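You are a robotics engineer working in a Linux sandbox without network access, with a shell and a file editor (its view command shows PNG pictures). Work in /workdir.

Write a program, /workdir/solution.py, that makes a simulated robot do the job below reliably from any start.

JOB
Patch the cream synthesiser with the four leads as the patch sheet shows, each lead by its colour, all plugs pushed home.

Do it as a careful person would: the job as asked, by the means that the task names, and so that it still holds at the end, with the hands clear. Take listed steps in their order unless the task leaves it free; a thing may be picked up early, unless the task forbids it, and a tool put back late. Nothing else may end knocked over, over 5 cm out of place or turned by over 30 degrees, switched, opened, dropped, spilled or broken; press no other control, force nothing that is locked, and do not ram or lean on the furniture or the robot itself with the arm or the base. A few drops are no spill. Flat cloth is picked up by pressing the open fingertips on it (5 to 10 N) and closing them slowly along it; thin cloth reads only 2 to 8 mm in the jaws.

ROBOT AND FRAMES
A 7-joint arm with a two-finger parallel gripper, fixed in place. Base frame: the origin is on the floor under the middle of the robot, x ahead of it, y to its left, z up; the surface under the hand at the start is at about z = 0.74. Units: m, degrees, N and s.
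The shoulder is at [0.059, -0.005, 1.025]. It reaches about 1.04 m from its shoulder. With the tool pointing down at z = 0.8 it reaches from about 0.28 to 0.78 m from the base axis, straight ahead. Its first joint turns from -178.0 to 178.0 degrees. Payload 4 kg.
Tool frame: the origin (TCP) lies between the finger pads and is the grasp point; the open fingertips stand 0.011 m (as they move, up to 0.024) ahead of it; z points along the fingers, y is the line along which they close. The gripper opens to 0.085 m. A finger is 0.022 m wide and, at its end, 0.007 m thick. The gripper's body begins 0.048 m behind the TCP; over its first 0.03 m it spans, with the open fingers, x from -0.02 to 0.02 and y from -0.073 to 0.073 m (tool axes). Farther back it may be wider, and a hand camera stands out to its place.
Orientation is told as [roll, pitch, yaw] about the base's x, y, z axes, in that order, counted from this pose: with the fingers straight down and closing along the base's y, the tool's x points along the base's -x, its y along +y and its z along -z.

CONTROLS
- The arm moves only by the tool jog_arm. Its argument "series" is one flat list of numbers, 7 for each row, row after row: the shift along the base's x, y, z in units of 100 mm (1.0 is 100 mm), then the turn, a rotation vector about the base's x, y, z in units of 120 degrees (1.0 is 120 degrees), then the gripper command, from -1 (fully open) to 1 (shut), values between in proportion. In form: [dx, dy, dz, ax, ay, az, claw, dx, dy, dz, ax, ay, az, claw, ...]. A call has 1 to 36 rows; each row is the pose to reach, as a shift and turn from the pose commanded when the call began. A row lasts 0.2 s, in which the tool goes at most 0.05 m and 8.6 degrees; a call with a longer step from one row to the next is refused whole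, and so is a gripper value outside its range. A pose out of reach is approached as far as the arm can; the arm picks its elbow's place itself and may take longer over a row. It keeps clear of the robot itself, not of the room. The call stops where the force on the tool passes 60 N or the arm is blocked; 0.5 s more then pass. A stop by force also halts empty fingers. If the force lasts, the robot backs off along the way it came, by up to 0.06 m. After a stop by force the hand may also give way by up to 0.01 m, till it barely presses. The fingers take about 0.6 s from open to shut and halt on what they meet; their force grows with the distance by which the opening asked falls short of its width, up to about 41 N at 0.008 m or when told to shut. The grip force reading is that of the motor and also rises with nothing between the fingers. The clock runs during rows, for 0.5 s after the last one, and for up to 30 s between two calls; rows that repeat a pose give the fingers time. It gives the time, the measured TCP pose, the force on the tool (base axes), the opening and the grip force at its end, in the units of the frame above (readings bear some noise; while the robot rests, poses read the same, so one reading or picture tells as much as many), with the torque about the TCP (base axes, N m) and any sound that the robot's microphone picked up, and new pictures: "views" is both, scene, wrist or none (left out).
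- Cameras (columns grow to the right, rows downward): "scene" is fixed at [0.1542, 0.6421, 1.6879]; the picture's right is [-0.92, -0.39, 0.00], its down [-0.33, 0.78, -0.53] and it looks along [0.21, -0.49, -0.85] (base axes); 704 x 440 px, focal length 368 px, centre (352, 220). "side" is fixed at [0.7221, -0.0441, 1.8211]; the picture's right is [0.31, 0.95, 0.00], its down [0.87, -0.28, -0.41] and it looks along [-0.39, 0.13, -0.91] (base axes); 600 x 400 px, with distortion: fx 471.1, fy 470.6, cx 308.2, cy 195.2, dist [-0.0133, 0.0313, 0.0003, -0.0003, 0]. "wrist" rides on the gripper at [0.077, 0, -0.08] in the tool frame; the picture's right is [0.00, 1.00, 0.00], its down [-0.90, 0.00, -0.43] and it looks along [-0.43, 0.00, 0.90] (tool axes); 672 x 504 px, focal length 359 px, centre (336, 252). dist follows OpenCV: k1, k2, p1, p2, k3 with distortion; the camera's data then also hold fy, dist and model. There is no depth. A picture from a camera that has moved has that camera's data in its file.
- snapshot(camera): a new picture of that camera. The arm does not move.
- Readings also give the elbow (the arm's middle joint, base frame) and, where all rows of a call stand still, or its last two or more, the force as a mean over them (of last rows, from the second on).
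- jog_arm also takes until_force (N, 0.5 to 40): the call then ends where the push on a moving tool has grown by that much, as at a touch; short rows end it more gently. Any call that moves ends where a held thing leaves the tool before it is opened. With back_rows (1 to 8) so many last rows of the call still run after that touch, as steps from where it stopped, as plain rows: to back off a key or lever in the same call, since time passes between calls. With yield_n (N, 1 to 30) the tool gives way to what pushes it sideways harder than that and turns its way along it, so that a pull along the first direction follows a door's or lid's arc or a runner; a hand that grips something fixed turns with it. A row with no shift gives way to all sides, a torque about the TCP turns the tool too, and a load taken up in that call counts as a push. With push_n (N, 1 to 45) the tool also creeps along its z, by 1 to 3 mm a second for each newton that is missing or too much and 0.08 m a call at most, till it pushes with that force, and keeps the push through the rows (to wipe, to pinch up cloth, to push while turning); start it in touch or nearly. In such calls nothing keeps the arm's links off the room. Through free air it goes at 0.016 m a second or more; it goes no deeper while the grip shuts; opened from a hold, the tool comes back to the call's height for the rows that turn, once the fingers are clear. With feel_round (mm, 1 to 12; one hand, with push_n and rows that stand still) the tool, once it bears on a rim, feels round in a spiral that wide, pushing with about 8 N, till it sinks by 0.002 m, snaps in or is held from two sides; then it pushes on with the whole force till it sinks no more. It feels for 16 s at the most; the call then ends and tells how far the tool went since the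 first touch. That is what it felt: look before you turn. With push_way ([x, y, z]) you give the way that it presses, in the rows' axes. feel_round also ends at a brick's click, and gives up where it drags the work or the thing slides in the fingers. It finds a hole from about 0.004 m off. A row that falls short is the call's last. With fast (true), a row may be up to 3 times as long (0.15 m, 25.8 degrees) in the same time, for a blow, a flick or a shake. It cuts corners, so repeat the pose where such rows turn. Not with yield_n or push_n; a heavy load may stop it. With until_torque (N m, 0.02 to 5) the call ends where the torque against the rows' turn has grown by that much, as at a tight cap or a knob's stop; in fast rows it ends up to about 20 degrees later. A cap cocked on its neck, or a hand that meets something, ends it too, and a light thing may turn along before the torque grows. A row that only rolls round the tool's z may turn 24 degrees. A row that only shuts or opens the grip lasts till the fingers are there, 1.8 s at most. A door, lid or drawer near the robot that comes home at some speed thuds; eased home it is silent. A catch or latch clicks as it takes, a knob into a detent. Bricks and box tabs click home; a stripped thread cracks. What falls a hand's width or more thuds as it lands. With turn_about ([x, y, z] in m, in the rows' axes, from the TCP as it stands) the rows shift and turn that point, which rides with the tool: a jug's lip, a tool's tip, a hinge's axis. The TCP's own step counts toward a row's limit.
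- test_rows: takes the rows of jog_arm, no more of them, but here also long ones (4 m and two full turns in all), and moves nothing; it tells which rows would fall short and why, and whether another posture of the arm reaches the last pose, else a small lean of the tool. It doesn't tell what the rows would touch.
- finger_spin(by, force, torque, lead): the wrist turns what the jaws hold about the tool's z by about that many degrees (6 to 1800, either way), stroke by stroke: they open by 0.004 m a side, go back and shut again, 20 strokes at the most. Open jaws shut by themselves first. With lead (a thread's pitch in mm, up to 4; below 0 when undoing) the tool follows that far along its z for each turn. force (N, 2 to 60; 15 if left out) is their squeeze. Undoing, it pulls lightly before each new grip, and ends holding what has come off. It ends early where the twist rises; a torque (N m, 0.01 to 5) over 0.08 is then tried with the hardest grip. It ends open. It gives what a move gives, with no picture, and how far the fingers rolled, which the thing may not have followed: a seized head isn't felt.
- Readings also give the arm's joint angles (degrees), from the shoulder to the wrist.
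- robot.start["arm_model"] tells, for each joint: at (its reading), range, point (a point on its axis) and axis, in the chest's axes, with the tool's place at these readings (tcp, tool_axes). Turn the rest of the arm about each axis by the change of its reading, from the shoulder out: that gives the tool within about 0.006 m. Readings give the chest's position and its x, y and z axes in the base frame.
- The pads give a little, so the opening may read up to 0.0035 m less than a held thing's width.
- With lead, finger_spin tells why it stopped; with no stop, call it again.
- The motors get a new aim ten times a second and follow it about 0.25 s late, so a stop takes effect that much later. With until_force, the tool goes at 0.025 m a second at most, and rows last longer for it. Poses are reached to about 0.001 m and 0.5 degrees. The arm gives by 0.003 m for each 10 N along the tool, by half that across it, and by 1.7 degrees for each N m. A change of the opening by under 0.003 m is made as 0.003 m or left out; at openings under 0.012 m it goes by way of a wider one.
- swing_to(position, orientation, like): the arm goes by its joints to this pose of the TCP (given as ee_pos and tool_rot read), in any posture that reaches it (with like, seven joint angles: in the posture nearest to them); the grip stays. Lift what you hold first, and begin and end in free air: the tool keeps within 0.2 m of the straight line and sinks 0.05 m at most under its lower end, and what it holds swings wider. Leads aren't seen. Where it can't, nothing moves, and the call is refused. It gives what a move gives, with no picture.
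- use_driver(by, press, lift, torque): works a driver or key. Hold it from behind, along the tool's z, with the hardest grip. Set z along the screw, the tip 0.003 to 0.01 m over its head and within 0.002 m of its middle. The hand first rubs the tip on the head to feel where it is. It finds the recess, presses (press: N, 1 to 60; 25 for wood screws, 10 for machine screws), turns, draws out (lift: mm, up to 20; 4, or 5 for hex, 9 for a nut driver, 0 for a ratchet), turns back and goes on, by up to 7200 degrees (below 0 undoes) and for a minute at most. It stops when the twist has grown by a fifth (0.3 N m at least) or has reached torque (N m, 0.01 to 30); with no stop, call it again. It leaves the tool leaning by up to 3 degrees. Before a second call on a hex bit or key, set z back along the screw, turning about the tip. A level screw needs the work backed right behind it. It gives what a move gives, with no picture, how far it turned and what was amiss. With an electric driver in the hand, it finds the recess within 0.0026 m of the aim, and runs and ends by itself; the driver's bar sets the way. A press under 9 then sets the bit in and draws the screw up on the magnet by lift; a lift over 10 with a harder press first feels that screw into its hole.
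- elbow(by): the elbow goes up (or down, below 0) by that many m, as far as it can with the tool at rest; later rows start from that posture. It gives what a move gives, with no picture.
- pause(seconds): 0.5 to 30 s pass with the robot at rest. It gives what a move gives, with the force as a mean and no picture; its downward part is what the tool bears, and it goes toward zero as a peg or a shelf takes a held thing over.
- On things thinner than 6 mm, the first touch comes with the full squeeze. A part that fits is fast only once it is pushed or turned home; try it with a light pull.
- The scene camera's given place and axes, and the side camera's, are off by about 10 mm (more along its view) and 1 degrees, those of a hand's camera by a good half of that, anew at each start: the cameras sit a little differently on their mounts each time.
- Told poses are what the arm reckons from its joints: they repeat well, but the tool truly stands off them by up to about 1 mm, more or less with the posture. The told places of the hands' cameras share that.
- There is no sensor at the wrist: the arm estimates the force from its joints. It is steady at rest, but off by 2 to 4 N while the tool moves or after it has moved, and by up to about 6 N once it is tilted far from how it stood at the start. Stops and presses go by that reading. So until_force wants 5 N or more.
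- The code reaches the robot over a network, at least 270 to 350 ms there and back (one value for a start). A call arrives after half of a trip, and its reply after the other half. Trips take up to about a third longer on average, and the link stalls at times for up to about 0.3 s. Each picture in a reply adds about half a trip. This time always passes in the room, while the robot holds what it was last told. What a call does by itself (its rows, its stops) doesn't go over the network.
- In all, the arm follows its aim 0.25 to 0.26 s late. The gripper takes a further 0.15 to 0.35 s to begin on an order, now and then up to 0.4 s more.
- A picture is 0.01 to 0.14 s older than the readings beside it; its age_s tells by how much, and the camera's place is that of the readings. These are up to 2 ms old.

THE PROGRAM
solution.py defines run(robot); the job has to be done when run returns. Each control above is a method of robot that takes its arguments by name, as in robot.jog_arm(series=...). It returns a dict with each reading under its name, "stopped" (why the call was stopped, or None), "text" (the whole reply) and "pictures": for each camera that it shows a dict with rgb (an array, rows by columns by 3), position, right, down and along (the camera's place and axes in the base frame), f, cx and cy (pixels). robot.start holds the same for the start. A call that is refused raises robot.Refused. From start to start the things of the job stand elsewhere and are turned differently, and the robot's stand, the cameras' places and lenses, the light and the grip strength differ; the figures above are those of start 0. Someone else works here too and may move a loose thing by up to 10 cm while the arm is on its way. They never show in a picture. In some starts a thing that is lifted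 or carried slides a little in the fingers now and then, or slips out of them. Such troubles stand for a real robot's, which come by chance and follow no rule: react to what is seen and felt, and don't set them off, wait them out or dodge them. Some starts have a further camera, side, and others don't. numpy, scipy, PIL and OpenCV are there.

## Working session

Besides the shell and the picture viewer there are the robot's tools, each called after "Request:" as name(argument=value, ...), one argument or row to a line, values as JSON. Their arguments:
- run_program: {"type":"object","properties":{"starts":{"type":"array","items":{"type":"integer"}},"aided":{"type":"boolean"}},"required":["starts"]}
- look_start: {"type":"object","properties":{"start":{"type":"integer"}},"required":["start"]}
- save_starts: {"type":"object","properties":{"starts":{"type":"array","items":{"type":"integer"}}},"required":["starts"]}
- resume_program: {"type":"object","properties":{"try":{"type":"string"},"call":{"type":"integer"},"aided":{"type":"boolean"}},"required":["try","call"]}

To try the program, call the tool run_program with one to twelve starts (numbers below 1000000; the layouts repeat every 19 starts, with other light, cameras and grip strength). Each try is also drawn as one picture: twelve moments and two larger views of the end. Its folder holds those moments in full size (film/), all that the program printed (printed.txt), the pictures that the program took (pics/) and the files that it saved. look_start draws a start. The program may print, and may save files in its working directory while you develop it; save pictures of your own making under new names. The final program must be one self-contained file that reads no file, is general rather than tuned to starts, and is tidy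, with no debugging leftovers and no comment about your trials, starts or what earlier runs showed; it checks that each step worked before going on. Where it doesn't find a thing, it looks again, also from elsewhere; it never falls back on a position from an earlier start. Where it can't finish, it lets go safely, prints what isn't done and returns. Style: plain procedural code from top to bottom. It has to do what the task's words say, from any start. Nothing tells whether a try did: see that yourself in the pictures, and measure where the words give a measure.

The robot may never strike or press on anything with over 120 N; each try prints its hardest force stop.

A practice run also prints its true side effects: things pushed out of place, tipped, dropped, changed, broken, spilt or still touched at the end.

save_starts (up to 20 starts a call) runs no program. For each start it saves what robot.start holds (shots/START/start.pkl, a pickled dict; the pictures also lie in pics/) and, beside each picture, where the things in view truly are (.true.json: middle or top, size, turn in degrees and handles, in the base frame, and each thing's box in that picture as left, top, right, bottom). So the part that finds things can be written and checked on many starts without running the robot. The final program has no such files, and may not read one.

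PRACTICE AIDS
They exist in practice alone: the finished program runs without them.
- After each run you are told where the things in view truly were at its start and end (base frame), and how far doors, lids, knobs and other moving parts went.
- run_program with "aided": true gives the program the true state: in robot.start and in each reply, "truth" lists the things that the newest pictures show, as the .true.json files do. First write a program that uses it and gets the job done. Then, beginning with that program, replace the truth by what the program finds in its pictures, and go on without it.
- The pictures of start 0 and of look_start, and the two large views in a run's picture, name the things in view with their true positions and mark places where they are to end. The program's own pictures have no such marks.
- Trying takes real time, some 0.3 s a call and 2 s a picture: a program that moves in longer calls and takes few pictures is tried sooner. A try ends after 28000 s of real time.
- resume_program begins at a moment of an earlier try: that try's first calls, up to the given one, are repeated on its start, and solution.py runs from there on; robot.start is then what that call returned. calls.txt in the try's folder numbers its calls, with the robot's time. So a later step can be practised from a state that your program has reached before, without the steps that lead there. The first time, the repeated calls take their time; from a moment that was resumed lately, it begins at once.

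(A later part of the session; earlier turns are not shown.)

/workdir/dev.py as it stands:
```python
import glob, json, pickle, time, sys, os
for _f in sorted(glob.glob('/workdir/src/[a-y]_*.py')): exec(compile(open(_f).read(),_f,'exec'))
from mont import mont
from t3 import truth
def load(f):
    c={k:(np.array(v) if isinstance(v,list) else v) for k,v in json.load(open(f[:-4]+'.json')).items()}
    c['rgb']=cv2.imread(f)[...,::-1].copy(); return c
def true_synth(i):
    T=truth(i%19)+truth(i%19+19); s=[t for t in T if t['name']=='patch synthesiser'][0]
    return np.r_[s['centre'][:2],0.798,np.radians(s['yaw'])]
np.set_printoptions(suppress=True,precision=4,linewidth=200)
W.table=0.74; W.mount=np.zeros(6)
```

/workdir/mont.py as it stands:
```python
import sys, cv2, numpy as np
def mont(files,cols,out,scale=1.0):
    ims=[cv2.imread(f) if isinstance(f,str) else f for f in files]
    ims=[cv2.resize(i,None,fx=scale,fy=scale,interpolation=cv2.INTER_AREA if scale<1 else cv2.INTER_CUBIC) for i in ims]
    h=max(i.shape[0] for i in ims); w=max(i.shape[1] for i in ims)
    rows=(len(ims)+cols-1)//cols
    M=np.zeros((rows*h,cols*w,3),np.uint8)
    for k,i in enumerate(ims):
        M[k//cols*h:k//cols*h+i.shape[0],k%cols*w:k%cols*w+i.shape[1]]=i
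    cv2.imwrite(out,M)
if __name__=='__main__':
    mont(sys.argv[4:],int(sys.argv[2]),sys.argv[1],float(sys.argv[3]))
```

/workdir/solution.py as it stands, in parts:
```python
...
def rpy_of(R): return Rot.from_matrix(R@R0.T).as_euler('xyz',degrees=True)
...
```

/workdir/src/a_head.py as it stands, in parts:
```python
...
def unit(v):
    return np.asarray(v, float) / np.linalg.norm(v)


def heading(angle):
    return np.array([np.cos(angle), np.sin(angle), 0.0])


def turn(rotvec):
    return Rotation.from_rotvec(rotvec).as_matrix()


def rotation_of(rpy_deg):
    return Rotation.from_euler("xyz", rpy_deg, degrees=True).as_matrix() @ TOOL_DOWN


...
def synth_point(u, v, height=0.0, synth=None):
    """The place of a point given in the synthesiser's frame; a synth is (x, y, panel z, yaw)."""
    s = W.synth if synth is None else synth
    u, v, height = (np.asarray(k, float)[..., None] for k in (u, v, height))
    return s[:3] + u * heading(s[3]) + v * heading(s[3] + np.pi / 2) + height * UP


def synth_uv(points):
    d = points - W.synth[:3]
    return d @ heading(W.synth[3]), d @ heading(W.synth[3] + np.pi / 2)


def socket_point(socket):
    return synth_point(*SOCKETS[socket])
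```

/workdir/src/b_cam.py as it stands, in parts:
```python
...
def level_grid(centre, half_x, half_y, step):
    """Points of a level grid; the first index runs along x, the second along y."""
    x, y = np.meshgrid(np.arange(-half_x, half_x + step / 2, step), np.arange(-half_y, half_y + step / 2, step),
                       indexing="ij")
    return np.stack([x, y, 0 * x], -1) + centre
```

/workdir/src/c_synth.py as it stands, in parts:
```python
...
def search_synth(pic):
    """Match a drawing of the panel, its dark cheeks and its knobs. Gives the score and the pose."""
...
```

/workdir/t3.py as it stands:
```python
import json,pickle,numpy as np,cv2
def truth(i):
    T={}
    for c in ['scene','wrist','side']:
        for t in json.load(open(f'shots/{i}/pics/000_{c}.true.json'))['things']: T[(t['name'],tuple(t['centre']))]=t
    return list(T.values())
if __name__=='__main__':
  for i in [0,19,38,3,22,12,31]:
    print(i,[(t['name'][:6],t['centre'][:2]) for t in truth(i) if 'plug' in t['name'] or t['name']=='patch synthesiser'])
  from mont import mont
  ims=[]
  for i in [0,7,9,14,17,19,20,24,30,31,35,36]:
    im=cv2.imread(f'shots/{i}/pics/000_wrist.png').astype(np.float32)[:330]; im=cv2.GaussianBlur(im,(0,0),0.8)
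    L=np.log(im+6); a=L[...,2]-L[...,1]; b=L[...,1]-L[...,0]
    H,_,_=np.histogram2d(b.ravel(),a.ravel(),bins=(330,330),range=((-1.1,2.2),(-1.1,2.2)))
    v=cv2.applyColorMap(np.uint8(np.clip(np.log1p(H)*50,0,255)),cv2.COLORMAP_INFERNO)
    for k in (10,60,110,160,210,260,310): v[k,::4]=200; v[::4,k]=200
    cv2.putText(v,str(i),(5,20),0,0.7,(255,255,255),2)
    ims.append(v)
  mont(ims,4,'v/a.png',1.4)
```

```bash
cd /workdir && cat > src/d_arm.py <<'EOF'


# ---------------------------------------------------------------- the arm's kinematics

def read_arm(start):
    model, chest = start["arm_model"], np.array(start["chest axes"])
    axes = np.array(model["axis"]) @ chest
    axes /= np.linalg.norm(axes, axis=1, keepdims=True)
    W.arm = SimpleNamespace(
        at=np.radians(model["at"]), limits=np.radians(model["range"]), axes=axes,
        points=np.array(model["point"]) @ chest + start["chest position"],
        cross=np.array([np.cross(np.eye(3), a) for a in axes]),
        tcp=np.array(start["ee_pos"]), R=rotation_of(start["tool_rot"]))


def forward(q):
    """For rows of joint angles: the TCP, the tool's axes, and the places and axes of the joints."""
    arm, n = W.arm, len(q)
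    R, shift = np.tile(np.eye(3), (n, 1, 1)), np.zeros((n, 3))
    points, axes = np.zeros((n, 7, 3)), np.zeros((n, 7, 3))
    for j in range(7):
        points[:, j], axes[:, j] = R @ arm.points[j] + shift, R @ arm.axes[j]
        angle, K = (q[:, j] - arm.at[j])[:, None, None], arm.cross[j]
        R = R @ (np.eye(3) + np.sin(angle) * K + (1 - np.cos(angle)) * (K @ K))
        shift = points[:, j] - R @ arm.points[j]
    return R @ arm.tcp + shift, R @ arm.R, points, axes


def limit_depth(q):
    """How far each joint is within half a radian of its limits, with a sign."""
    return np.maximum(0, q - W.arm.limits[:, 1] + 0.5) - np.maximum(0, W.arm.limits[:, 0] + 0.5 - q)


def strain(q):
    """A cost for postures with a joint near its limit, a twisted upper arm or a straight wrist."""
    return 6 * (limit_depth(q) ** 2).sum(-1) + 0.5 * q[..., 2] ** 2 + 2 * np.maximum(0, 0.3 - abs(q[..., 5]))


def inverse(p, R, q, rounds=30, ease=True, turn_weight=0.3):
    """Joint angles near the rows of q that put the tool at (p, R), and which of them get there."""
    low, high = (W.arm.limits + np.radians([5, -5])).T
    for k in range(rounds):
        tcp, axes_now, points, axes = forward(q)
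        twist = Rotation.from_matrix(R @ axes_now.transpose(0, 2, 1)).as_rotvec()
        error = np.c_[p - tcp, turn_weight * twist]
        J = np.concatenate([np.cross(axes, tcp[:, None] - points), turn_weight * axes], 2)
        wish = np.zeros_like(q)
        if ease and k < rounds - 8:
            wish -= 0.9 * limit_depth(q)
            wish[:, 2] -= 0.15 * q[:, 2]
        rest = error - (wish[:, None] @ J)[:, 0]
        step = wish + (J @ np.linalg.solve(J.transpose(0, 2, 1) @ J + 1e-4 * np.eye(6), rest[..., None]))[..., 0]
        q = np.clip(q + step / np.maximum(1, abs(step).max(1, keepdims=True) / 0.5), low, high)
    return q, np.linalg.norm(error, axis=1) < 5e-4


def postures(p, R):
    """Easy postures for rows of tool poses: the row that each belongs to, and its joint angles."""
    wrists = np.radians([(0, 70, -100), (0, 70, 100), (-80, 60, -90), (-80, 60, 90), (80, 60, -90), (80, 60, 90),
                         (0, -50, -100), (0, -50, 100)])
    row = np.repeat(np.arange(len(p)), len(wrists))
    wrist_place = (p - 0.31 * R[:, :, 2] - W.arm.points[1])[row]
    q = np.zeros((len(row), 7))
    q[:, 0], q[:, 1], q[:, 3] = np.arctan2(wrist_place[:, 1], wrist_place[:, 0]), 0.5, 1.4
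    q[:, 4:] = np.tile(wrists, (len(p), 1))
    near = np.linalg.norm(wrist_place, axis=1) < 0.74
    row, q = row[near], q[near]
    if not len(row):
        return row, q
    q, reached = inverse(p[row], R[row], q)
    reached &= (abs(q[:, 2]) < 1.4) & (q[:, 1] > -0.7) & (q[:, 3] > 0.25)
    return row[reached], q[reached]


def effort(q, other):
    """A cost for going from one posture to another."""
    return 0.5 * abs(q - other).max(-1) + 0.1 * abs(q - other).sum(-1)
EOF
cat > src/e_room.py <<'EOF'


# ---------------------------------------------------------------- room for the hand

MAP_STEP = 0.002
MAP = level_grid(np.array([0.55, 0.1, 0.0]), 0.45, 0.7, MAP_STEP)


def cell(points):
    index = np.rint((points[..., :2] - MAP[0, 0, :2]) / MAP_STEP).astype(int)
    return np.clip(index[..., 0], 0, MAP.shape[0] - 1), np.clip(index[..., 1], 0, MAP.shape[1] - 1)


def widen(image, radius):
    n = 2 * int(round(radius / MAP_STEP)) + 1
    return cv2.dilate(image, cv2.getStructuringElement(cv2.MORPH_ELLIPSE, (n, n)))


def raise_bar(heights, a, b, radius, top):
    layer = np.zeros(heights.shape, np.float32)
    ends = [tuple(int(k) for k in cell(np.asarray(end))[::-1]) for end in (a, b)]
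    cv2.line(layer, *ends, float(top), int(round(2 * radius / MAP_STEP)))
    np.maximum(heights, layer, out=heights)


def update_room(loose=()):
    """Height maps of all that the hand must not hit: as it is, and widened for the palm and for the arm."""
    heights = (W.table + W.clutter).astype(np.float32)
    if W.synth is not None:
        u, v = synth_uv(MAP)
        heights[(abs(u) < SYNTH_HALF[0] + 0.001) & (abs(v) < SYNTH_HALF[1] + 0.001)] = W.synth[2]
        heights[(abs(abs(u) - 0.18) < 0.007) & (abs(v) < SYNTH_HALF[1] + 0.003)] = W.synth[2] + 0.003
        for knob in KNOBS:
            raise_bar(heights, synth_point(*knob), synth_point(*knob), 0.012, W.synth[2] + 0.02)
        for socket in W.seated:
            raise_bar(heights, socket_point(socket), socket_point(socket), 0.009, W.synth[2] + 0.048)
    for plug in loose:
        for first, last, radius in ((0.003, PIN, PIN_RADIUS), (PIN + 0.006, BARREL_END, BARREL_RADIUS)):
            a, b = plug.tip - first * plug.axis, plug.tip - last * plug.axis
            raise_bar(heights, a, b, radius, max(a[2], b[2]) + radius)
    W.room = SimpleNamespace(fingers=heights, palm=widen(heights, 0.008) + 0.005,
                             arm=ndimage.maximum_filter(heights, 55) + 0.055)


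def box_points(x, y, z, step):
    axes = [np.linspace(a, b, int(np.ceil((b - a) / step)) + 1) for a, b in (x, y, z)]
    points = np.stack(np.meshgrid(*axes, indexing="ij"), -1)
    shell = np.ones(points.shape[:3], bool)
    shell[1:-1, 1:-1, 1:-1] = False
    return points[shell]


def finger_points(gap):
    """Points on the fingers in the tool's frame, for the narrow openings that are used here."""
    points = []
    for z in np.r_[0.024:-0.03:-0.005]:
        thick = np.interp(-z, [-0.024, 0.0, 0.027], [0.007, 0.011, 0.019])
        points += [(x, side * (gap / 2 + y), z) for x in np.linspace(-0.011, 0.011, 5) for side in (-1, 1)
                   for y in (0, thick / 2, thick)]
    return np.array(points)


def palm_points():
    """Points on the finger links, the gripper's body, the camera and the wrist in the tool's frame."""
    rings = [(r * np.cos(a), r * np.sin(a), z) for z, r in [(-0.085, 0.038)] + [(z, 0.047) for z in np.r_[-0.1:-0.32:-0.02]]
             for a in np.r_[0:2 * np.pi:0.3]]
    return np.concatenate([
        rings,
        box_points((-0.016, 0.016), (-0.034, 0.034), (-0.043, -0.031), 0.012),
        box_points((-0.02, 0.02), (-0.05, 0.05), (-0.06, -0.045), 0.014),
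        box_points((-0.02, 0.02), (-0.066, 0.066), (-0.09, -0.064), 0.014),
        box_points((-0.052, -0.027), (-0.03, 0.03), (-0.124, -0.088), 0.014),
        box_points((0.03, 0.092), (-0.016, 0.016), (-0.11, -0.083), 0.014),
        box_points((0.09, 0.101), (-0.016, 0.016), (-0.12, -0.1), 0.014),
        box_points((0.04, 0.083), (-0.046, 0.046), (-0.172, -0.141), 0.015)])


PALM = palm_points()


def height_over(heights, points, p, R):
    placed = points @ R.transpose(0, 2, 1) + p[:, None]
    return (placed[..., 2] - heights[cell(placed)]).min(1)


def hand_room(p, R, gap):
    """For rows of tool poses: the least height of the hand over what lies under it."""
    return np.minimum(height_over(W.room.fingers, finger_points(gap), p, R), height_over(W.room.palm, PALM, p, R))


def arm_room(q):
    points = forward(q)[2]
    links = points[:, 3, None] + np.linspace(0, 1, 6)[:, None] * (points[:, 5] - points[:, 3])[:, None]
    return (links[..., 2] - W.room.arm[cell(links)]).min(1)
EOF
cat > src/f_move.py <<'EOF'


# ---------------------------------------------------------------- moving

def note(reply):
    """Keep the readings of a reply."""
    W.p, W.R = np.array(reply["ee_pos"]), rotation_of(reply["tool_rot"])
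    W.q, W.force = np.radians(reply["joint angles"]), np.array(reply["force"])
    W.gap = reply["finger_gap"]
    return reply


def jog(shift=(0, 0, 0), rotvec=(0, 0, 0), step=0.03, hold=0, **options):
    """Shift and turn the tool along a straight line, then stand still for some rows."""
    shift, rotvec = np.asarray(shift, float), np.degrees(rotvec)
    n = int(np.clip(np.ceil(max(np.linalg.norm(shift) / step, np.linalg.norm(rotvec) / 6)), 1, 36 - hold))
    claw = float(np.clip(1 - 2 * W.opening / 0.085, -1, 1))
    parts = np.r_[np.arange(1, n + 1) / n, np.ones(hold)]
    rows = [float(k) for part in parts for k in (*(shift * part * 10), *(rotvec * part / 120), claw)]
    return note(W.robot.jog_arm(series=rows, **options))


def glide(p, R=None, **options):
    rotvec = np.zeros(3) if R is None else Rotation.from_matrix(R @ W.R.T).as_rotvec()
    return jog(p - W.p, rotvec, **options)


def set_fingers(opening, hold=1):
    W.opening = opening
    return jog(hold=hold)


def snapshot():
    return W.robot.snapshot(camera="wrist")["pictures"]["wrist"]


def swing(q):
    p, R = forward(q[None])[:2]
    note(W.robot.swing_to(position=p[0].tolist(), orientation=rpy_of(R[0]).tolist(), like=np.degrees(q).tolist()))


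def path_is_free(way, load):
    """Whether the hand, the arm and what the hand holds stay clear between the given postures."""
    q = np.concatenate([np.linspace(a, b, int(abs(b - a).max() / 0.06) + 2) for a, b in zip(way, way[1:])])
    p, R = forward(q)[:2]
    room = np.minimum(hand_room(p, R, min(W.gap, 0.04)), arm_room(q))
    if load is not None:
        room = np.minimum(room, height_over(W.room.palm, load, p, R))
    return room.min() >= min(0.015, room[0] - 0.002, room[-1] - 0.002)


def find_way(start, goal, load=None):
    """Postures that lead from start to goal, with the TCP on a straight line or on a low arch over it."""
    ends = forward(np.array([start, goal]))[0]
    for arch in (0.0, 0.03, 0.06, 0.1, 0.16):
        for n in (1, 2, 3, 5, 8):
            part = np.linspace(0, 1, n + 1)[:, None]
            line = ends[0] + part * (ends[1] - ends[0]) + arch * np.sqrt(4 * part * (1 - part)) * UP
            way = start + part * (goal - start)
            way, reached = inverse(line, np.eye(3), way, rounds=10, ease=False, turn_weight=0.0)
            way[0], way[-1] = start, goal
            sag = np.linalg.norm(forward((way[1:] + way[:-1]) / 2)[0] - (line[1:] + line[:-1]) / 2, axis=1)
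            if reached.all() and sag.max() < (0.08 if load is None else 0.025) and path_is_free(way, load):
                return way[1:]
    return None


def travel(goal, load=None):
    """Take the arm to a posture. Tells whether it got there."""
    if abs(goal - W.q).max() < 0.005:
        return True
    way = find_way(W.q, goal, load)
    if way is None:
        return False
    try:
        for q in way:
            swing(q)
    except W.robot.Refused:
        return False
    return np.linalg.norm(forward(goal[None])[0][0] - W.p) < 0.01


def slanted(azimuth, slant_deg):
    """The direction of a look that comes from the side of the azimuth, so far off the vertical."""
    slant = np.radians(slant_deg)
    return -np.sin(slant) * heading(azimuth) - np.cos(slant) * UP


def look_at(target, distance, direction=-UP, tops=np.radians(np.arange(0, 360, 20))):
    """A picture with the target in the part that the fingers leave free; its top points to one of the tops."""
    off = np.radians(15)
    in_tool = turn([0, -off, 0])
    R = []
    for top in tops:
        across = unit(np.cross(direction, heading(top)))
        R.append(np.c_[np.cross(across, direction), across, direction] @ in_tool.T)
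    R = np.array(R)
    p = target - distance * direction - R @ CAMERA_IN_TOOL
    free = hand_room(p, R, 0.04) > 0.03
    row, q = postures(p[free], R[free])
    q = q[arm_room(q) > 0.02] if len(q) else q
    for k in np.argsort(strain(q) + effort(q, W.q))[:3]:
        if travel(q[k]):
            return snapshot()
    return None
EOF
cat > x_data.py <<'EOF'
def run(robot):
    W.robot=robot; W.table=0.74; W.mount=np.zeros(6); W.synth=None; W.seated={}; W.opening=0.085
    W.clutter=np.where(MAP[...,0]>0.6,0.28,0.07); read_arm(robot.start); note(robot.start); update_room()
    import pickle; log=[]
    def keep(tag,pic):
        if pic is None: print('none',tag); return
        log.append((tag,pic,W.q.copy(),last[0])); pickle.dump(log,open('log.pkl','wb'))
    last=[None]; global snapshot
    def snapshot():
        r=robot.snapshot(camera='wrist'); last[0]=r.get('truth'); return r['pictures']['wrist']
    glide(np.r_[W.p[:2],1.15])
    pic=look_at(np.array([0.54,0.13,0.74]),0.63,slanted(np.pi,6),[0.0]); keep('over',pic)
    fit,W.synth=search_synth(pic)
    back=W.synth[3]+np.pi/2
    keep('sheet',look_at(synth_point(0,0.28,0.07),0.48,slanted(back+np.pi,32),[back]))
    W.clutter=np.where(synth_uv(MAP)[1]>0.13,np.clip((synth_uv(MAP)[1]-0.11)*2,0,0.3),0.02)*(abs(synth_uv(MAP)[0])<0.35); update_room()
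    c=synth_point(0,-0.01)
    for az,sl,top in [(180,20,0),(90,40,70),(0,25,0),(-90,40,-70)]:
        keep('cal',look_at(c,0.26,slanted(back+np.radians(az),sl),[back+np.radians(top+k) for k in (0,-10,10)]))
    ps=np.array([t['centre'] for t in log[0][3] if 'plug' in t['name']]); ns=[t['name'].split()[0] for t in log[0][3] if 'plug' in t['name']]
    set_fingers(0.024)
    for col in ('green','blue','red'):
        m=[n==col for n in ns]
        if not any(m): continue
        c=ps[m].mean(0); az=np.arctan2(c[1],c[0])
        keep(col,look_at(c,0.25,slanted(az+np.pi,12)))
        keep(col,look_at(c,0.22,slanted(az+np.pi/2,25)))
    print('t',robot.snapshot(camera='scene')['time_s'] if False else '', len(log))
EOF
cat src/[a-y]_*.py x_data.py > solution.py
cat > t5.py <<'EOF'
exec(open('dev.py').read())
s=pickle.load(open('shots/0/start.pkl','rb'))
class Fake:
    Refused=RuntimeError
    def __init__(f,s): f.start=s; f.r=dict(s); f.t=0
    def swing_to(f,position,orientation,like):
        d=abs(np.array(like)-f.r['joint angles']).max(); f.t+=d/16+1
        f.r=dict(f.r); f.r.update({'ee_pos':position,'tool_rot':orientation,'joint angles':like}); print('swing',np.round(position,3),np.round(like),round(f.t)); return f.r
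    def jog_arm(f,series,**k):
        d=np.array(series[-7:]); p=W.p+d[:3]/10; R=turn(np.radians(d[3:6]*120))@W.R; q,ok=inverse(p,R,W.q[None],ease=False)
        f.r=dict(f.r); f.r.update({'ee_pos':p,'tool_rot':rpy_of(R),'joint angles':np.degrees(q[0])}); return f.r
    def snapshot(f,camera):
        print('snap'); return {'pictures':{'wrist':load('runs/007_start8/pics/004_wrist.png')},'truth':truth(8)+truth(27)}
exec(open('x_data.py').read())
t=time.time(); run(Fake(s)); print(time.time()-t); os.remove('log.pkl')
EOF
python3 t5.py
```

```text
swing [0.431 0.13  1.264] [ 27.  -1.   1.  71.   9.  91. -25.] 9
snap
swing [0.564 0.225 1.164] [ 38.   8.  -2.  94.  42.  48. -63.] 12
snap
swing [0.417 0.241 0.933] [  53.   16.   -2.  124.   58.   37. -116.] 16
snap
swing [0.493 0.3   0.95 ] [47. 45. -3. 65. 26. 88. -1.] 25
snap
swing [0.542 0.226 0.968] [ 20.  41.  -4.  62.  -2.  86. -26.] 27
snap
swing [0.507 0.162 0.956] [  5.  23.   2. 101. -32.  54. -66.] 31
snap
swing [ 0.476 -0.122  0.894] [   2.   22.    8.  115.   27.   36. -118.] 36
snap
swing [ 0.485 -0.095  0.845] [  13.   38.    3.  109.   45.   51. -100.] 38
snap
swing [0.466 0.027 0.894] [  20.   20.    3.  119.   32.   36. -125.] 40
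snap
swing [0.459 0.01  0.866] [ 16.  24.  -4. 121.  44.  37. -35.] 47
snap
swing [0.446 0.533 0.885] [ 50.  40. -11.  87.  27.  30. -38.] 50
snap
swing [0.44  0.579 0.862] [ 67.  56.  -1.  56.  30.  63. -18.] 53
snap
t  12
0.9821257591247559
```

Request:
run_program(
  starts=[1,5,7,8,16,17,31,38],
  aided=true,
)

```text
start 1: the program ran to its end; ended at 61 s after 28 calls; force stops 0; side effects: none; picture: runs/008_start1/film.png
truly, at the start (base frame, m): red patch lead middle [0.615, 0.487, 0.744]; red patch plug middle [0.482, 0.477, 0.747], turned 91.0 degrees; red patch plug middle [0.485, 0.517, 0.747], turned -100.0 degrees; blue patch lead middle [0.61, -0.014, 0.744]; blue patch plug middle [0.503, -0.093, 0.747], turned 124.0 degrees; blue patch plug middle [0.484, -0.058, 0.747], turned -68.0 degrees; yellow patch lead middle [0.539, -0.144, 0.744]; yellow patch plug middle [0.407, -0.163, 0.747], turned 96.0 degrees; yellow patch plug middle [0.407, -0.123, 0.747], turned -96.0 degrees; green patch lead middle [0.582, -0.255, 0.744]; green patch plug middle [0.449, -0.248, 0.747], turned 85.0 degrees; green patch plug middle [0.457, -0.209, 0.747], turned -108.0 degrees; patch synthesiser modulator knob middle [0.608, 0.197, 0.807], turned to 135.0 degrees (shut 0.0, open 270.0); patch synthesiser middle [0.538, 0.231, 0.77], turned -82.0 degrees; patch synthesiser filter knob middle [0.596, 0.281, 0.807], turned to 135.0 degrees (shut 0.0, open 270.0); patch synthesiser amplifier knob middle [0.619, 0.113, 0.807], turned to 135.0 degrees (shut 0.0, open 270.0)
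truly, at the end (base frame, m): red patch lead middle [0.615, 0.487, 0.744]; red patch plug middle [0.482, 0.477, 0.747], turned 91.0 degrees; red patch plug middle [0.485, 0.517, 0.747], turned -100.0 degrees; blue patch lead middle [0.61, -0.014, 0.744]; blue patch plug middle [0.503, -0.093, 0.747], turned 124.0 degrees; blue patch plug middle [0.484, -0.058, 0.747], turned -68.0 degrees; yellow patch lead middle [0.539, -0.144, 0.744]; yellow patch plug middle [0.407, -0.163, 0.747], turned 96.0 degrees; yellow patch plug middle [0.407, -0.123, 0.747], turned -96.0 degrees; green patch lead middle [0.582, -0.255, 0.744]; green patch plug middle [0.449, -0.248, 0.747], turned 85.0 degrees; green patch plug middle [0.457, -0.209, 0.747], turned -108.0 degrees; patch synthesiser oscillator knob middle [0.585, 0.365, 0.807], turned to 135.0 degrees (shut 0.0, open 270.0); patch synthesiser filter knob middle [0.596, 0.281, 0.807], turned to 135.0 degrees (shut 0.0, open 270.0); patch synthesiser middle [0.538, 0.231, 0.77], turned -82.0 degrees; patch synthesiser modulator knob middle [0.608, 0.197, 0.807], turned to 135.0 degrees (shut 0.0, open 270.0)
truly, parts that move: patch synthesiser modulator knob turns from 0 (shut) to 270 (open) degrees: 135 at the start, 135 to 135 on the way, 135 at the end; patch synthesiser filter knob turns from 0 (shut) to 270 (open) degrees: 135 at the start, 135 to 135 on the way, 135 at the end; patch synthesiser amplifier knob turns from 0 (shut) to 270 (open) degrees: 135 at the start, 135 to 135 on the way, 135 at the end; patch synthesiser oscillator knob turns from 0 (shut) to 270 (open) degrees: 135 at the start, 135 to 135 on the way, 135 at the end
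t  12

start 5: the program ran to its end; ended at 58 s after 26 calls; force stops 0; side effects: none; picture: runs/008_start5/film.png
truly, at the start (base frame, m): red patch lead middle [0.434, 0.594, 0.744]; red patch plug middle [0.318, 0.53, 0.747], turned 116.0 degrees; red patch plug middle [0.304, 0.568, 0.747], turned -75.0 degrees; blue patch lead middle [0.548, -0.069, 0.743]; blue patch plug middle [0.414, -0.067, 0.747], turned -121.0 degrees; blue patch plug middle [0.421, -0.028, 0.747], turned -120.0 degrees; yellow patch lead middle [0.428, -0.028, 0.745]; yellow patch plug middle [0.293, -0.033, 0.747], turned 81.0 degrees; yellow patch plug middle [0.3, 0.007, 0.747], turned 81.0 degrees; green patch lead middle [0.473, -0.127, 0.746]; green patch plug middle [0.363, -0.201, 0.747], turned -72.0 degrees; green patch plug middle [0.344, -0.165, 0.747], turned -65.0 degrees; patch synthesiser amplifier knob middle [0.479, 0.111, 0.807], turned to 135.0 degrees (shut 0.0, open 270.0); patch synthesiser modulator knob middle [0.487, 0.196, 0.807], turned to 135.0 degrees (shut 0.0, open 270.0); patch synthesiser filter knob middle [0.495, 0.28, 0.807], turned to 135.0 degrees (shut 0.0, open 270.0); patch synthesiser middle [0.428, 0.244, 0.77], turned -96.0 degrees
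truly, at the end (base frame, m): red patch lead middle [0.434, 0.594, 0.744]; red patch plug middle [0.318, 0.53, 0.747], turned 116.0 degrees; red patch plug middle [0.304, 0.568, 0.747], turned -75.0 degrees; blue patch lead middle [0.548, -0.069, 0.743]; blue patch plug middle [0.414, -0.067, 0.747], turned -121.0 degrees; blue patch plug middle [0.421, -0.028, 0.747], turned -120.0 degrees; yellow patch lead middle [0.428, -0.028, 0.745]; yellow patch plug middle [0.293, -0.033, 0.747], turned 81.0 degrees; yellow patch plug middle [0.3, 0.007, 0.747], turned 81.0 degrees; green patch lead middle [0.473, -0.127, 0.746]; green patch plug middle [0.363, -0.201, 0.747], turned -72.0 degrees; green patch plug middle [0.344, -0.165, 0.747], turned -65.0 degrees; patch synthesiser oscillator knob middle [0.504, 0.365, 0.807], turned to 135.0 degrees (shut 0.0, open 270.0); patch synthesiser middle [0.428, 0.244, 0.77], turned -96.0 degrees; patch synthesiser filter knob middle [0.495, 0.28, 0.807], turned to 135.0 degrees (shut 0.0, open 270.0); patch synthesiser modulator knob middle [0.487, 0.196, 0.807], turned to 135.0 degrees (shut 0.0, open 270.0)
truly, parts that move: patch synthesiser amplifier knob turns from 0 (shut) to 270 (open) degrees: 135 at the start, 135 to 135 on the way, 135 at the end; patch synthesiser modulator knob turns from 0 (shut) to 270 (open) degrees: 135 at the start, 135 to 135 on the way, 135 at the end; patch synthesiser filter knob turns from 0 (shut) to 270 (open) degrees: 135 at the start, 135 to 135 on the way, 135 at the end; patch synthesiser oscillator knob turns from 0 (shut) to 270 (open) degrees: 135 at the start, 135 to 135 on the way, 135 at the end
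t  12

start 7: the program ran to its end; ended at 50 s after 25 calls; force stops 0; side effects: none; picture: runs/008_start7/film.png
truly, at the start (base frame, m): red patch lead middle [0.497, 0.423, 0.744]; red patch plug middle [0.367, 0.453, 0.747], turned 74.0 degrees; red patch plug middle [0.382, 0.491, 0.747], turned -117.0 degrees; blue patch lead middle [0.52, -0.123, 0.744]; blue patch plug middle [0.386, -0.116, 0.747], turned 84.0 degrees; blue patch plug middle [0.395, -0.077, 0.747], turned -108.0 degrees; yellow patch lead middle [0.455, -0.209, 0.744]; yellow patch plug middle [0.322, -0.221, 0.747], turned 93.0 degrees; yellow patch plug middle [0.324, -0.181, 0.747], turned -100.0 degrees; green patch lead middle [0.498, -0.288, 0.744]; green patch plug middle [0.365, -0.302, 0.747], turned 95.0 degrees; green patch plug middle [0.367, -0.262, 0.747], turned -99.0 degrees; patch synthesiser amplifier knob middle [0.498, 0.059, 0.807], turned to 135.0 degrees (shut 0.0, open 270.0)
truly, at the end (base frame, m): red patch lead middle [0.497, 0.423, 0.744]; red patch plug middle [0.367, 0.453, 0.747], turned 74.0 degrees; red patch plug middle [0.382, 0.491, 0.747], turned -117.0 degrees; blue patch lead middle [0.52, -0.123, 0.744]; blue patch plug middle [0.386, -0.116, 0.747], turned 84.0 degrees; blue patch plug middle [0.395, -0.077, 0.747], turned -108.0 degrees; yellow patch lead middle [0.455, -0.209, 0.744]; yellow patch plug middle [0.322, -0.221, 0.747], turned 93.0 degrees; yellow patch plug middle [0.324, -0.181, 0.747], turned -100.0 degrees; green patch lead middle [0.498, -0.288, 0.744]; green patch plug middle [0.365, -0.302, 0.747], turned 95.0 degrees; green patch plug middle [0.367, -0.262, 0.747], turned -99.0 degrees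; patch synthesiser oscillator knob middle [0.449, 0.31, 0.807], turned to 135.0 degrees (shut 0.0, open 270.0); patch synthesiser filter knob middle [0.465, 0.226, 0.807], turned to 135.0 degrees (shut 0.0, open 270.0); patch synthesiser middle [0.411, 0.172, 0.77], turned -79.0 degrees; patch synthesiser modulator knob middle [0.482, 0.143, 0.807], turned to 135.0 degrees (shut 0.0, open 270.0)
truly, parts that move: patch synthesiser amplifier knob turns from 0 (shut) to 270 (open) degrees: 135 at the start, 135 to 135 on the way, 135 at the end; patch synthesiser filter knob turns from 0 (shut) to 270 (open) degrees: 135 at the start, 135 to 135 on the way, 135 at the end; patch synthesiser modulator knob turns from 0 (shut) to 270 (open) degrees: 135 at the start, 135 to 135 on the way, 135 at the end; patch synthesiser oscillator knob turns from 0 (shut) to 270 (open) degrees: 135 at the start, 135 to 135 on the way, 135 at the end
none cal
t  11

start 8: the program ran to its end; ended at 57 s after 26 calls; force stops 0; side effects: none; picture: runs/008_start8/film.png
truly, at the start (base frame, m): red patch lead middle [0.619, 0.661, 0.744]; red patch plug middle [0.518, 0.574, 0.747], turned 128.0 degrees; red patch plug middle [0.497, 0.608, 0.747], turned -64.0 degrees; blue patch lead middle [0.629, -0.078, 0.744]; blue patch plug middle [0.499, -0.046, 0.747], turned -121.0 degrees; blue patch plug middle [0.515, -0.009, 0.747], turned -120.0 degrees; yellow patch lead middle [0.539, -0.11, 0.745]; yellow patch plug middle [0.406, -0.118, 0.747], turned 87.0 degrees; yellow patch plug middle [0.409, -0.078, 0.747], turned 88.0 degrees; green patch lead middle [0.628, -0.176, 0.744]; green patch plug middle [0.498, -0.206, 0.747], turned 103.0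 degrees; green patch plug middle [0.495, -0.166, 0.747], turned 99.0 degrees; patch synthesiser amplifier knob middle [0.587, 0.1, 0.807], turned to 135.0 degrees (shut 0.0, open 270.0); patch synthesiser modulator knob middle [0.592, 0.185, 0.807], turned to 135.0 degrees (shut 0.0, open 270.0); patch synthesiser middle [0.53, 0.231, 0.77], turned -93.0 degrees; patch synthesiser filter knob middle [0.596, 0.27, 0.807], turned to 135.0 degrees (shut 0.0, open 270.0)
truly, at the end (base frame, m): red patch lead middle [0.619, 0.661, 0.744]; red patch plug middle [0.518, 0.574, 0.747], turned 128.0 degrees; red patch plug middle [0.497, 0.608, 0.747], turned -64.0 degrees; blue patch lead middle [0.629, -0.078, 0.744]; blue patch plug middle [0.499, -0.046, 0.747], turned -121.0 degrees; blue patch plug middle [0.515, -0.009, 0.747], turned -120.0 degrees; yellow patch lead middle [0.539, -0.11, 0.745]; yellow patch plug middle [0.406, -0.118, 0.747], turned 87.0 degrees; yellow patch plug middle [0.409, -0.078, 0.747], turned 88.0 degrees; green patch lead middle [0.628, -0.176, 0.744]; green patch plug middle [0.498, -0.206, 0.747], turned 103.0 degrees; green patch plug middle [0.495, -0.166, 0.747], turned 99.0 degrees; patch synthesiser oscillator knob middle [0.601, 0.355, 0.807], turned to 135.0 degrees (shut 0.0, open 270.0); patch synthesiser filter knob middle [0.596, 0.27, 0.807], turned to 135.0 degrees (shut 0.0, open 270.0); patch synthesiser middle [0.53, 0.231, 0.77], turned -93.0 degrees; orange band t-shirt middle [0.844, 0.645, 0.78], its own corners (two of the hem, then the upper outer ends) [[0.846, 0.575, 0.741], [0.812, 0.654, 0.742], [0.941, 0.656, 0.741], [0.774, 0.587, 0.741]], the middle of its top edge [0.901, 0.717, 0.749], 16% lying open
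truly, parts that move: patch synthesiser amplifier knob turns from 0 (shut) to 270 (open) degrees: 135 at the start, 135 to 135 on the way, 135 at the end; patch synthesiser modulator knob turns from 0 (shut) to 270 (open) degrees: 135 at the start, 135 to 135 on the way, 135 at the end; patch synthesiser filter knob turns from 0 (shut) to 270 (open) degrees: 135 at the start, 135 to 135 on the way, 135 at the end; patch synthesiser oscillator knob turns from 0 (shut) to 270 (open) degrees: 135 at the start, 135 to 135 on the way, 135 at the end
t  12

start 16: the program ran to its end; ended at 58 s after 27 calls; force stops 0; side effects: none; picture: runs/008_start16/film.png
truly, at the start (base frame, m): red patch lead middle [0.507, 0.55, 0.744]; red patch plug middle [0.392, 0.482, 0.747], turned 118.0 degrees; red patch plug middle [0.377, 0.519, 0.747], turned -73.0 degrees; blue patch lead middle [0.482, -0.095, 0.744]; blue patch plug middle [0.349, -0.11, 0.747], turned 120.0 degrees; blue patch plug middle [0.351, -0.07, 0.747], turned -99.0 degrees; yellow patch lead middle [0.496, -0.156, 0.747]; yellow patch plug middle [0.364, -0.18, 0.747], turned 92.0 degrees; yellow patch plug middle [0.364, -0.14, 0.747], turned 106.0 degrees; green patch lead middle [0.563, -0.208, 0.744]; green patch plug middle [0.439, -0.256, 0.747], turned 117.0 degrees; green patch plug middle [0.429, -0.217, 0.747], turned 108.0 degrees; patch synthesiser amplifier knob middle [0.523, 0.026, 0.807], turned to 135.0 degrees (shut 0.0, open 270.0); patch synthesiser modulator knob middle [0.548, 0.107, 0.807], turned to 135.0 degrees (shut 0.0, open 270.0); patch synthesiser middle [0.499, 0.166, 0.77], turned -107.0 degrees; patch synthesiser filter knob middle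 [0.573, 0.188, 0.807], turned to 135.0 degrees (shut 0.0, open 270.0)
truly, at the end (base frame, m): red patch lead middle [0.507, 0.55, 0.744]; red patch plug middle [0.392, 0.482, 0.747], turned 118.0 degrees; red patch plug middle [0.377, 0.519, 0.747], turned -73.0 degrees; blue patch lead middle [0.482, -0.095, 0.744]; blue patch plug middle [0.349, -0.11, 0.747], turned 120.0 degrees; blue patch plug middle [0.351, -0.07, 0.747], turned -99.0 degrees; yellow patch lead middle [0.496, -0.156, 0.747]; yellow patch plug middle [0.364, -0.18, 0.747], turned 92.0 degrees; yellow patch plug middle [0.364, -0.14, 0.747], turned 106.0 degrees; green patch lead middle [0.563, -0.208, 0.744]; green patch plug middle [0.439, -0.256, 0.747], turned 117.0 degrees; green patch plug middle [0.429, -0.217, 0.747], turned 108.0 degrees; patch synthesiser oscillator knob middle [0.598, 0.269, 0.807], turned to 135.0 degrees (shut 0.0, open 270.0); patch synthesiser middle [0.499, 0.166, 0.77], turned -107.0 degrees; patch synthesiser filter knob middle [0.573, 0.188, 0.807], turned to 135.0 degrees (shut 0.0, open 270.0)
truly, parts that move: patch synthesiser amplifier knob turns from 0 (shut) to 270 (open) degrees: 135 at the start, 135 to 135 on the way, 135 at the end; patch synthesiser modulator knob turns from 0 (shut) to 270 (open) degrees: 135 at the start, 135 to 135 on the way, 135 at the end; patch synthesiser filter knob turns from 0 (shut) to 270 (open) degrees: 135 at the start, 135 to 135 on the way, 135 at the end; patch synthesiser oscillator knob turns from 0 (shut) to 270 (open) degrees: 135 at the start, 135 to 135 on the way, 135 at the end
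t  12

start 17: the program ran to its end; ended at 52 s after 25 calls; force stops 0; side effects: none; picture: runs/008_start17/film.png
truly, at the start (base frame, m): red patch lead middle [0.476, 0.434, 0.744]; red patch plug middle [0.351, 0.479, 0.747], turned 67.0 degrees; red patch plug middle [0.37, 0.514, 0.747], turned -124.0 degrees; blue patch lead middle [0.43, -0.153, 0.746]; blue patch plug middle [0.296, -0.155, 0.747], turned 82.0 degrees; blue patch plug middle [0.304, -0.115, 0.747], turned -138.0 degrees; yellow patch lead middle [0.521, -0.206, 0.745]; yellow patch plug middle [0.39, -0.229, 0.747], turned -98.0 degrees; yellow patch plug middle [0.39, -0.19, 0.747], turned 94.0 degrees; green patch lead middle [0.464, -0.267, 0.744]; green patch plug middle [0.338, -0.31, 0.747], turned -153.0 degrees; green patch plug middle [0.33, -0.271, 0.747], turned 107.0 degrees; patch synthesiser oscillator knob middle [0.515, 0.241, 0.807], turned to 135.0 degrees (shut 0.0, open 270.0); patch synthesiser filter knob middle [0.506, 0.157, 0.807], turned to 135.0 degrees (shut 0.0, open 270.0); patch synthesiser middle [0.438, 0.121, 0.77], turned -96.0 degrees; patch synthesiser modulator knob middle [0.497, 0.072, 0.807], turned to 135.0 degrees (shut 0.0, open 270.0)
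truly, at the end (base frame, m): red patch lead middle [0.476, 0.434, 0.744]; red patch plug middle [0.351, 0.479, 0.747], turned 67.0 degrees; red patch plug middle [0.37, 0.514, 0.747], turned -124.0 degrees; blue patch lead middle [0.43, -0.153, 0.746]; blue patch plug middle [0.296, -0.155, 0.747], turned 82.0 degrees; blue patch plug middle [0.304, -0.115, 0.747], turned -138.0 degrees; yellow patch lead middle [0.521, -0.206, 0.745]; yellow patch plug middle [0.39, -0.229, 0.747], turned -98.0 degrees; yellow patch plug middle [0.39, -0.19, 0.747], turned 94.0 degrees; green patch lead middle [0.464, -0.267, 0.744]; green patch plug middle [0.338, -0.31, 0.747], turned -153.0 degrees; green patch plug middle [0.33, -0.271, 0.747], turned 107.0 degrees; patch synthesiser oscillator knob middle [0.515, 0.241, 0.807], turned to 135.0 degrees (shut 0.0, open 270.0); patch synthesiser filter knob middle [0.506, 0.157, 0.807], turned to 135.0 degrees (shut 0.0, open 270.0); patch synthesiser middle [0.438, 0.121, 0.77], turned -96.0 degrees
truly, parts that move: patch synthesiser oscillator knob turns from 0 (shut) to 270 (open) degrees: 135 at the start, 135 to 135 on the way, 135 at the end; patch synthesiser filter knob turns from 0 (shut) to 270 (open) degrees: 135 at the start, 135 to 135 on the way, 135 at the end; patch synthesiser modulator knob turns from 0 (shut) to 270 (open) degrees: 135 at the start, 135 to 135 on the way, 135 at the end; patch synthesiser amplifier knob turns from 0 (shut) to 270 (open) degrees: 135 at the start, 135 to 135 on the way, 135 at the end
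none cal
t  11

start 31: the program ran to its end; ended at 57 s after 33 calls; force stops 0; side effects: none; picture: runs/008_start31/film.png
truly, at the start (base frame, m): red patch lead middle [0.592, 0.576, 0.744]; red patch plug middle [0.467, 0.531, 0.747], turned 107.0 degrees; red patch plug middle [0.459, 0.57, 0.747], turned -84.0 degrees; blue patch lead middle [0.499, 0.024, 0.744]; blue patch plug middle [0.384, -0.044, 0.747], turned 118.0 degrees; blue patch plug middle [0.369, -0.007, 0.747], turned -74.0 degrees; yellow patch lead middle [0.496, -0.104, 0.744]; yellow patch plug middle [0.364, -0.13, 0.747], turned 117.0 degrees; yellow patch plug middle [0.364, -0.09, 0.747], turned -98.0 degrees; green patch lead middle [0.474, -0.176, 0.744]; green patch plug middle [0.344, -0.204, 0.747], turned 106.0 degrees; green patch plug middle [0.34, -0.164, 0.747], turned -96.0 degrees
truly, at the end (base frame, m): red patch lead middle [0.592, 0.576, 0.744]; red patch plug middle [0.467, 0.531, 0.747], turned 107.0 degrees; red patch plug middle [0.459, 0.57, 0.747], turned -84.0 degrees; blue patch lead middle [0.499, 0.024, 0.744]; blue patch plug middle [0.384, -0.044, 0.747], turned 118.0 degrees; blue patch plug middle [0.369, -0.007, 0.747], turned -74.0 degrees; yellow patch lead middle [0.496, -0.104, 0.744]; yellow patch plug middle [0.364, -0.13, 0.747], turned 117.0 degrees; yellow patch plug middle [0.364, -0.09, 0.747], turned -98.0 degrees; green patch lead middle [0.474, -0.176, 0.744]; green patch plug middle [0.344, -0.204, 0.747], turned 106.0 degrees; green patch plug middle [0.34, -0.164, 0.747], turned -96.0 degrees; patch synthesiser oscillator knob middle [0.608, 0.348, 0.807], turned to 135.0 degrees (shut 0.0, open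 270.0); patch synthesiser middle [0.504, 0.251, 0.77], turned -110.0 degrees; patch synthesiser filter knob middle [0.579, 0.269, 0.807], turned to 135.0 degrees (shut 0.0, open 270.0); patch synthesiser modulator knob middle [0.549, 0.189, 0.807], turned to 135.0 degrees (shut 0.0, open 270.0)
truly, parts that move: patch synthesiser filter knob turns from 0 (shut) to 270 (open) degrees: 135 at the start, 135 to 135 on the way, 135 at the end; patch synthesiser modulator knob turns from 0 (shut) to 270 (open) degrees: 135 at the start, 135 to 135 on the way, 135 at the end; patch synthesiser oscillator knob turns from 0 (shut) to 270 (open) degrees: 135 at the start, 135 to 135 on the way, 135 at the end; patch synthesiser amplifier knob turns from 0 (shut) to 270 (open) degrees: 135 at the start, 135 to 135 on the way, 135 at the end
t  12

start 38: the program ran to its end; ended at 53 s after 26 calls; force stops 0; side effects: none; picture: runs/008_start38/film.png
truly, at the start (base frame, m): red patch lead middle [0.457, 0.488, 0.744]; red patch plug middle [0.344, 0.418, 0.747], turned 119.0 degrees; red patch plug middle [0.328, 0.455, 0.747], turned -72.0 degrees; blue patch lead middle [0.427, -0.17, 0.744]; blue patch plug middle [0.297, -0.196, 0.747], turned 102.0 degrees; blue patch plug middle [0.295, -0.156, 0.747], turned -94.0 degrees; yellow patch lead middle [0.444, -0.246, 0.744]; yellow patch plug middle [0.313, -0.276, 0.747], turned 106.0 degrees; yellow patch plug middle [0.31, -0.236, 0.747], turned -96.0 degrees; green patch lead middle [0.441, -0.321, 0.744]; green patch plug middle [0.311, -0.351, 0.747], turned 103.0 degrees; green patch plug middle [0.308, -0.311, 0.747], turned -101.0 degrees; patch synthesiser modulator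 knob middle [0.473, 0.014, 0.807], turned to 135.0 degrees (shut 0.0, open 270.0); patch synthesiser amplifier knob middle [0.463, -0.07, 0.807], turned to 135.0 degrees (shut 0.0, open 270.0); patch synthesiser filter knob middle [0.483, 0.099, 0.807], turned to 135.0 degrees (shut 0.0, open 270.0); patch synthesiser middle [0.415, 0.064, 0.77], turned -97.0 degrees
truly, at the end (base frame, m): red patch lead middle [0.457, 0.488, 0.744]; red patch plug middle [0.344, 0.418, 0.747], turned 119.0 degrees; red patch plug middle [0.328, 0.455, 0.747], turned -72.0 degrees; blue patch lead middle [0.427, -0.17, 0.744]; blue patch plug middle [0.297, -0.196, 0.747], turned 102.0 degrees; blue patch plug middle [0.295, -0.156, 0.747], turned -94.0 degrees; yellow patch lead middle [0.444, -0.246, 0.744]; yellow patch plug middle [0.313, -0.276, 0.747], turned 106.0 degrees; yellow patch plug middle [0.31, -0.236, 0.747], turned -96.0 degrees; green patch lead middle [0.441, -0.321, 0.744]; green patch plug middle [0.311, -0.351, 0.747], turned 103.0 degrees; green patch plug middle [0.308, -0.311, 0.747], turned -101.0 degrees; patch synthesiser oscillator knob middle [0.493, 0.183, 0.807], turned to 135.0 degrees (shut 0.0, open 270.0)
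truly, parts that move: patch synthesiser modulator knob turns from 0 (shut) to 270 (open) degrees: 135 at the start, 135 to 135 on the way, 135 at the end; patch synthesiser amplifier knob turns from 0 (shut) to 270 (open) degrees: 135 at the start, 135 to 135 on the way, 135 at the end; patch synthesiser filter knob turns from 0 (shut) to 270 (open) degrees: 135 at the start, 135 to 135 on the way, 135 at the end; patch synthesiser oscillator knob turns from 0 (shut) to 270 (open) degrees: 135 at the start, 135 to 135 on the way, 135 at the end
none cal
t  11
```

```bash
cd /workdir && cat >> dev.py <<'EOF'
def logs(pat='runs/008_*'):
    return {int(d.split('start')[1]):pickle.load(open(d+'/log.pkl','rb')) for d in sorted(glob.glob(pat))}
def bgr(p): return p['rgb'][...,::-1].copy()
EOF
python3 -c "
exec(open('dev.py').read())
L=logs()
mont([bgr(e[1]) for i in (1,16,17) for e in L[i] if e[0]=='sheet']+[bgr(e[1]) for i in (1,16) for e in L[i] if e[0]=='cal'][:6],3,'v/a.png',0.85)
"
```

```text
(no output)
```

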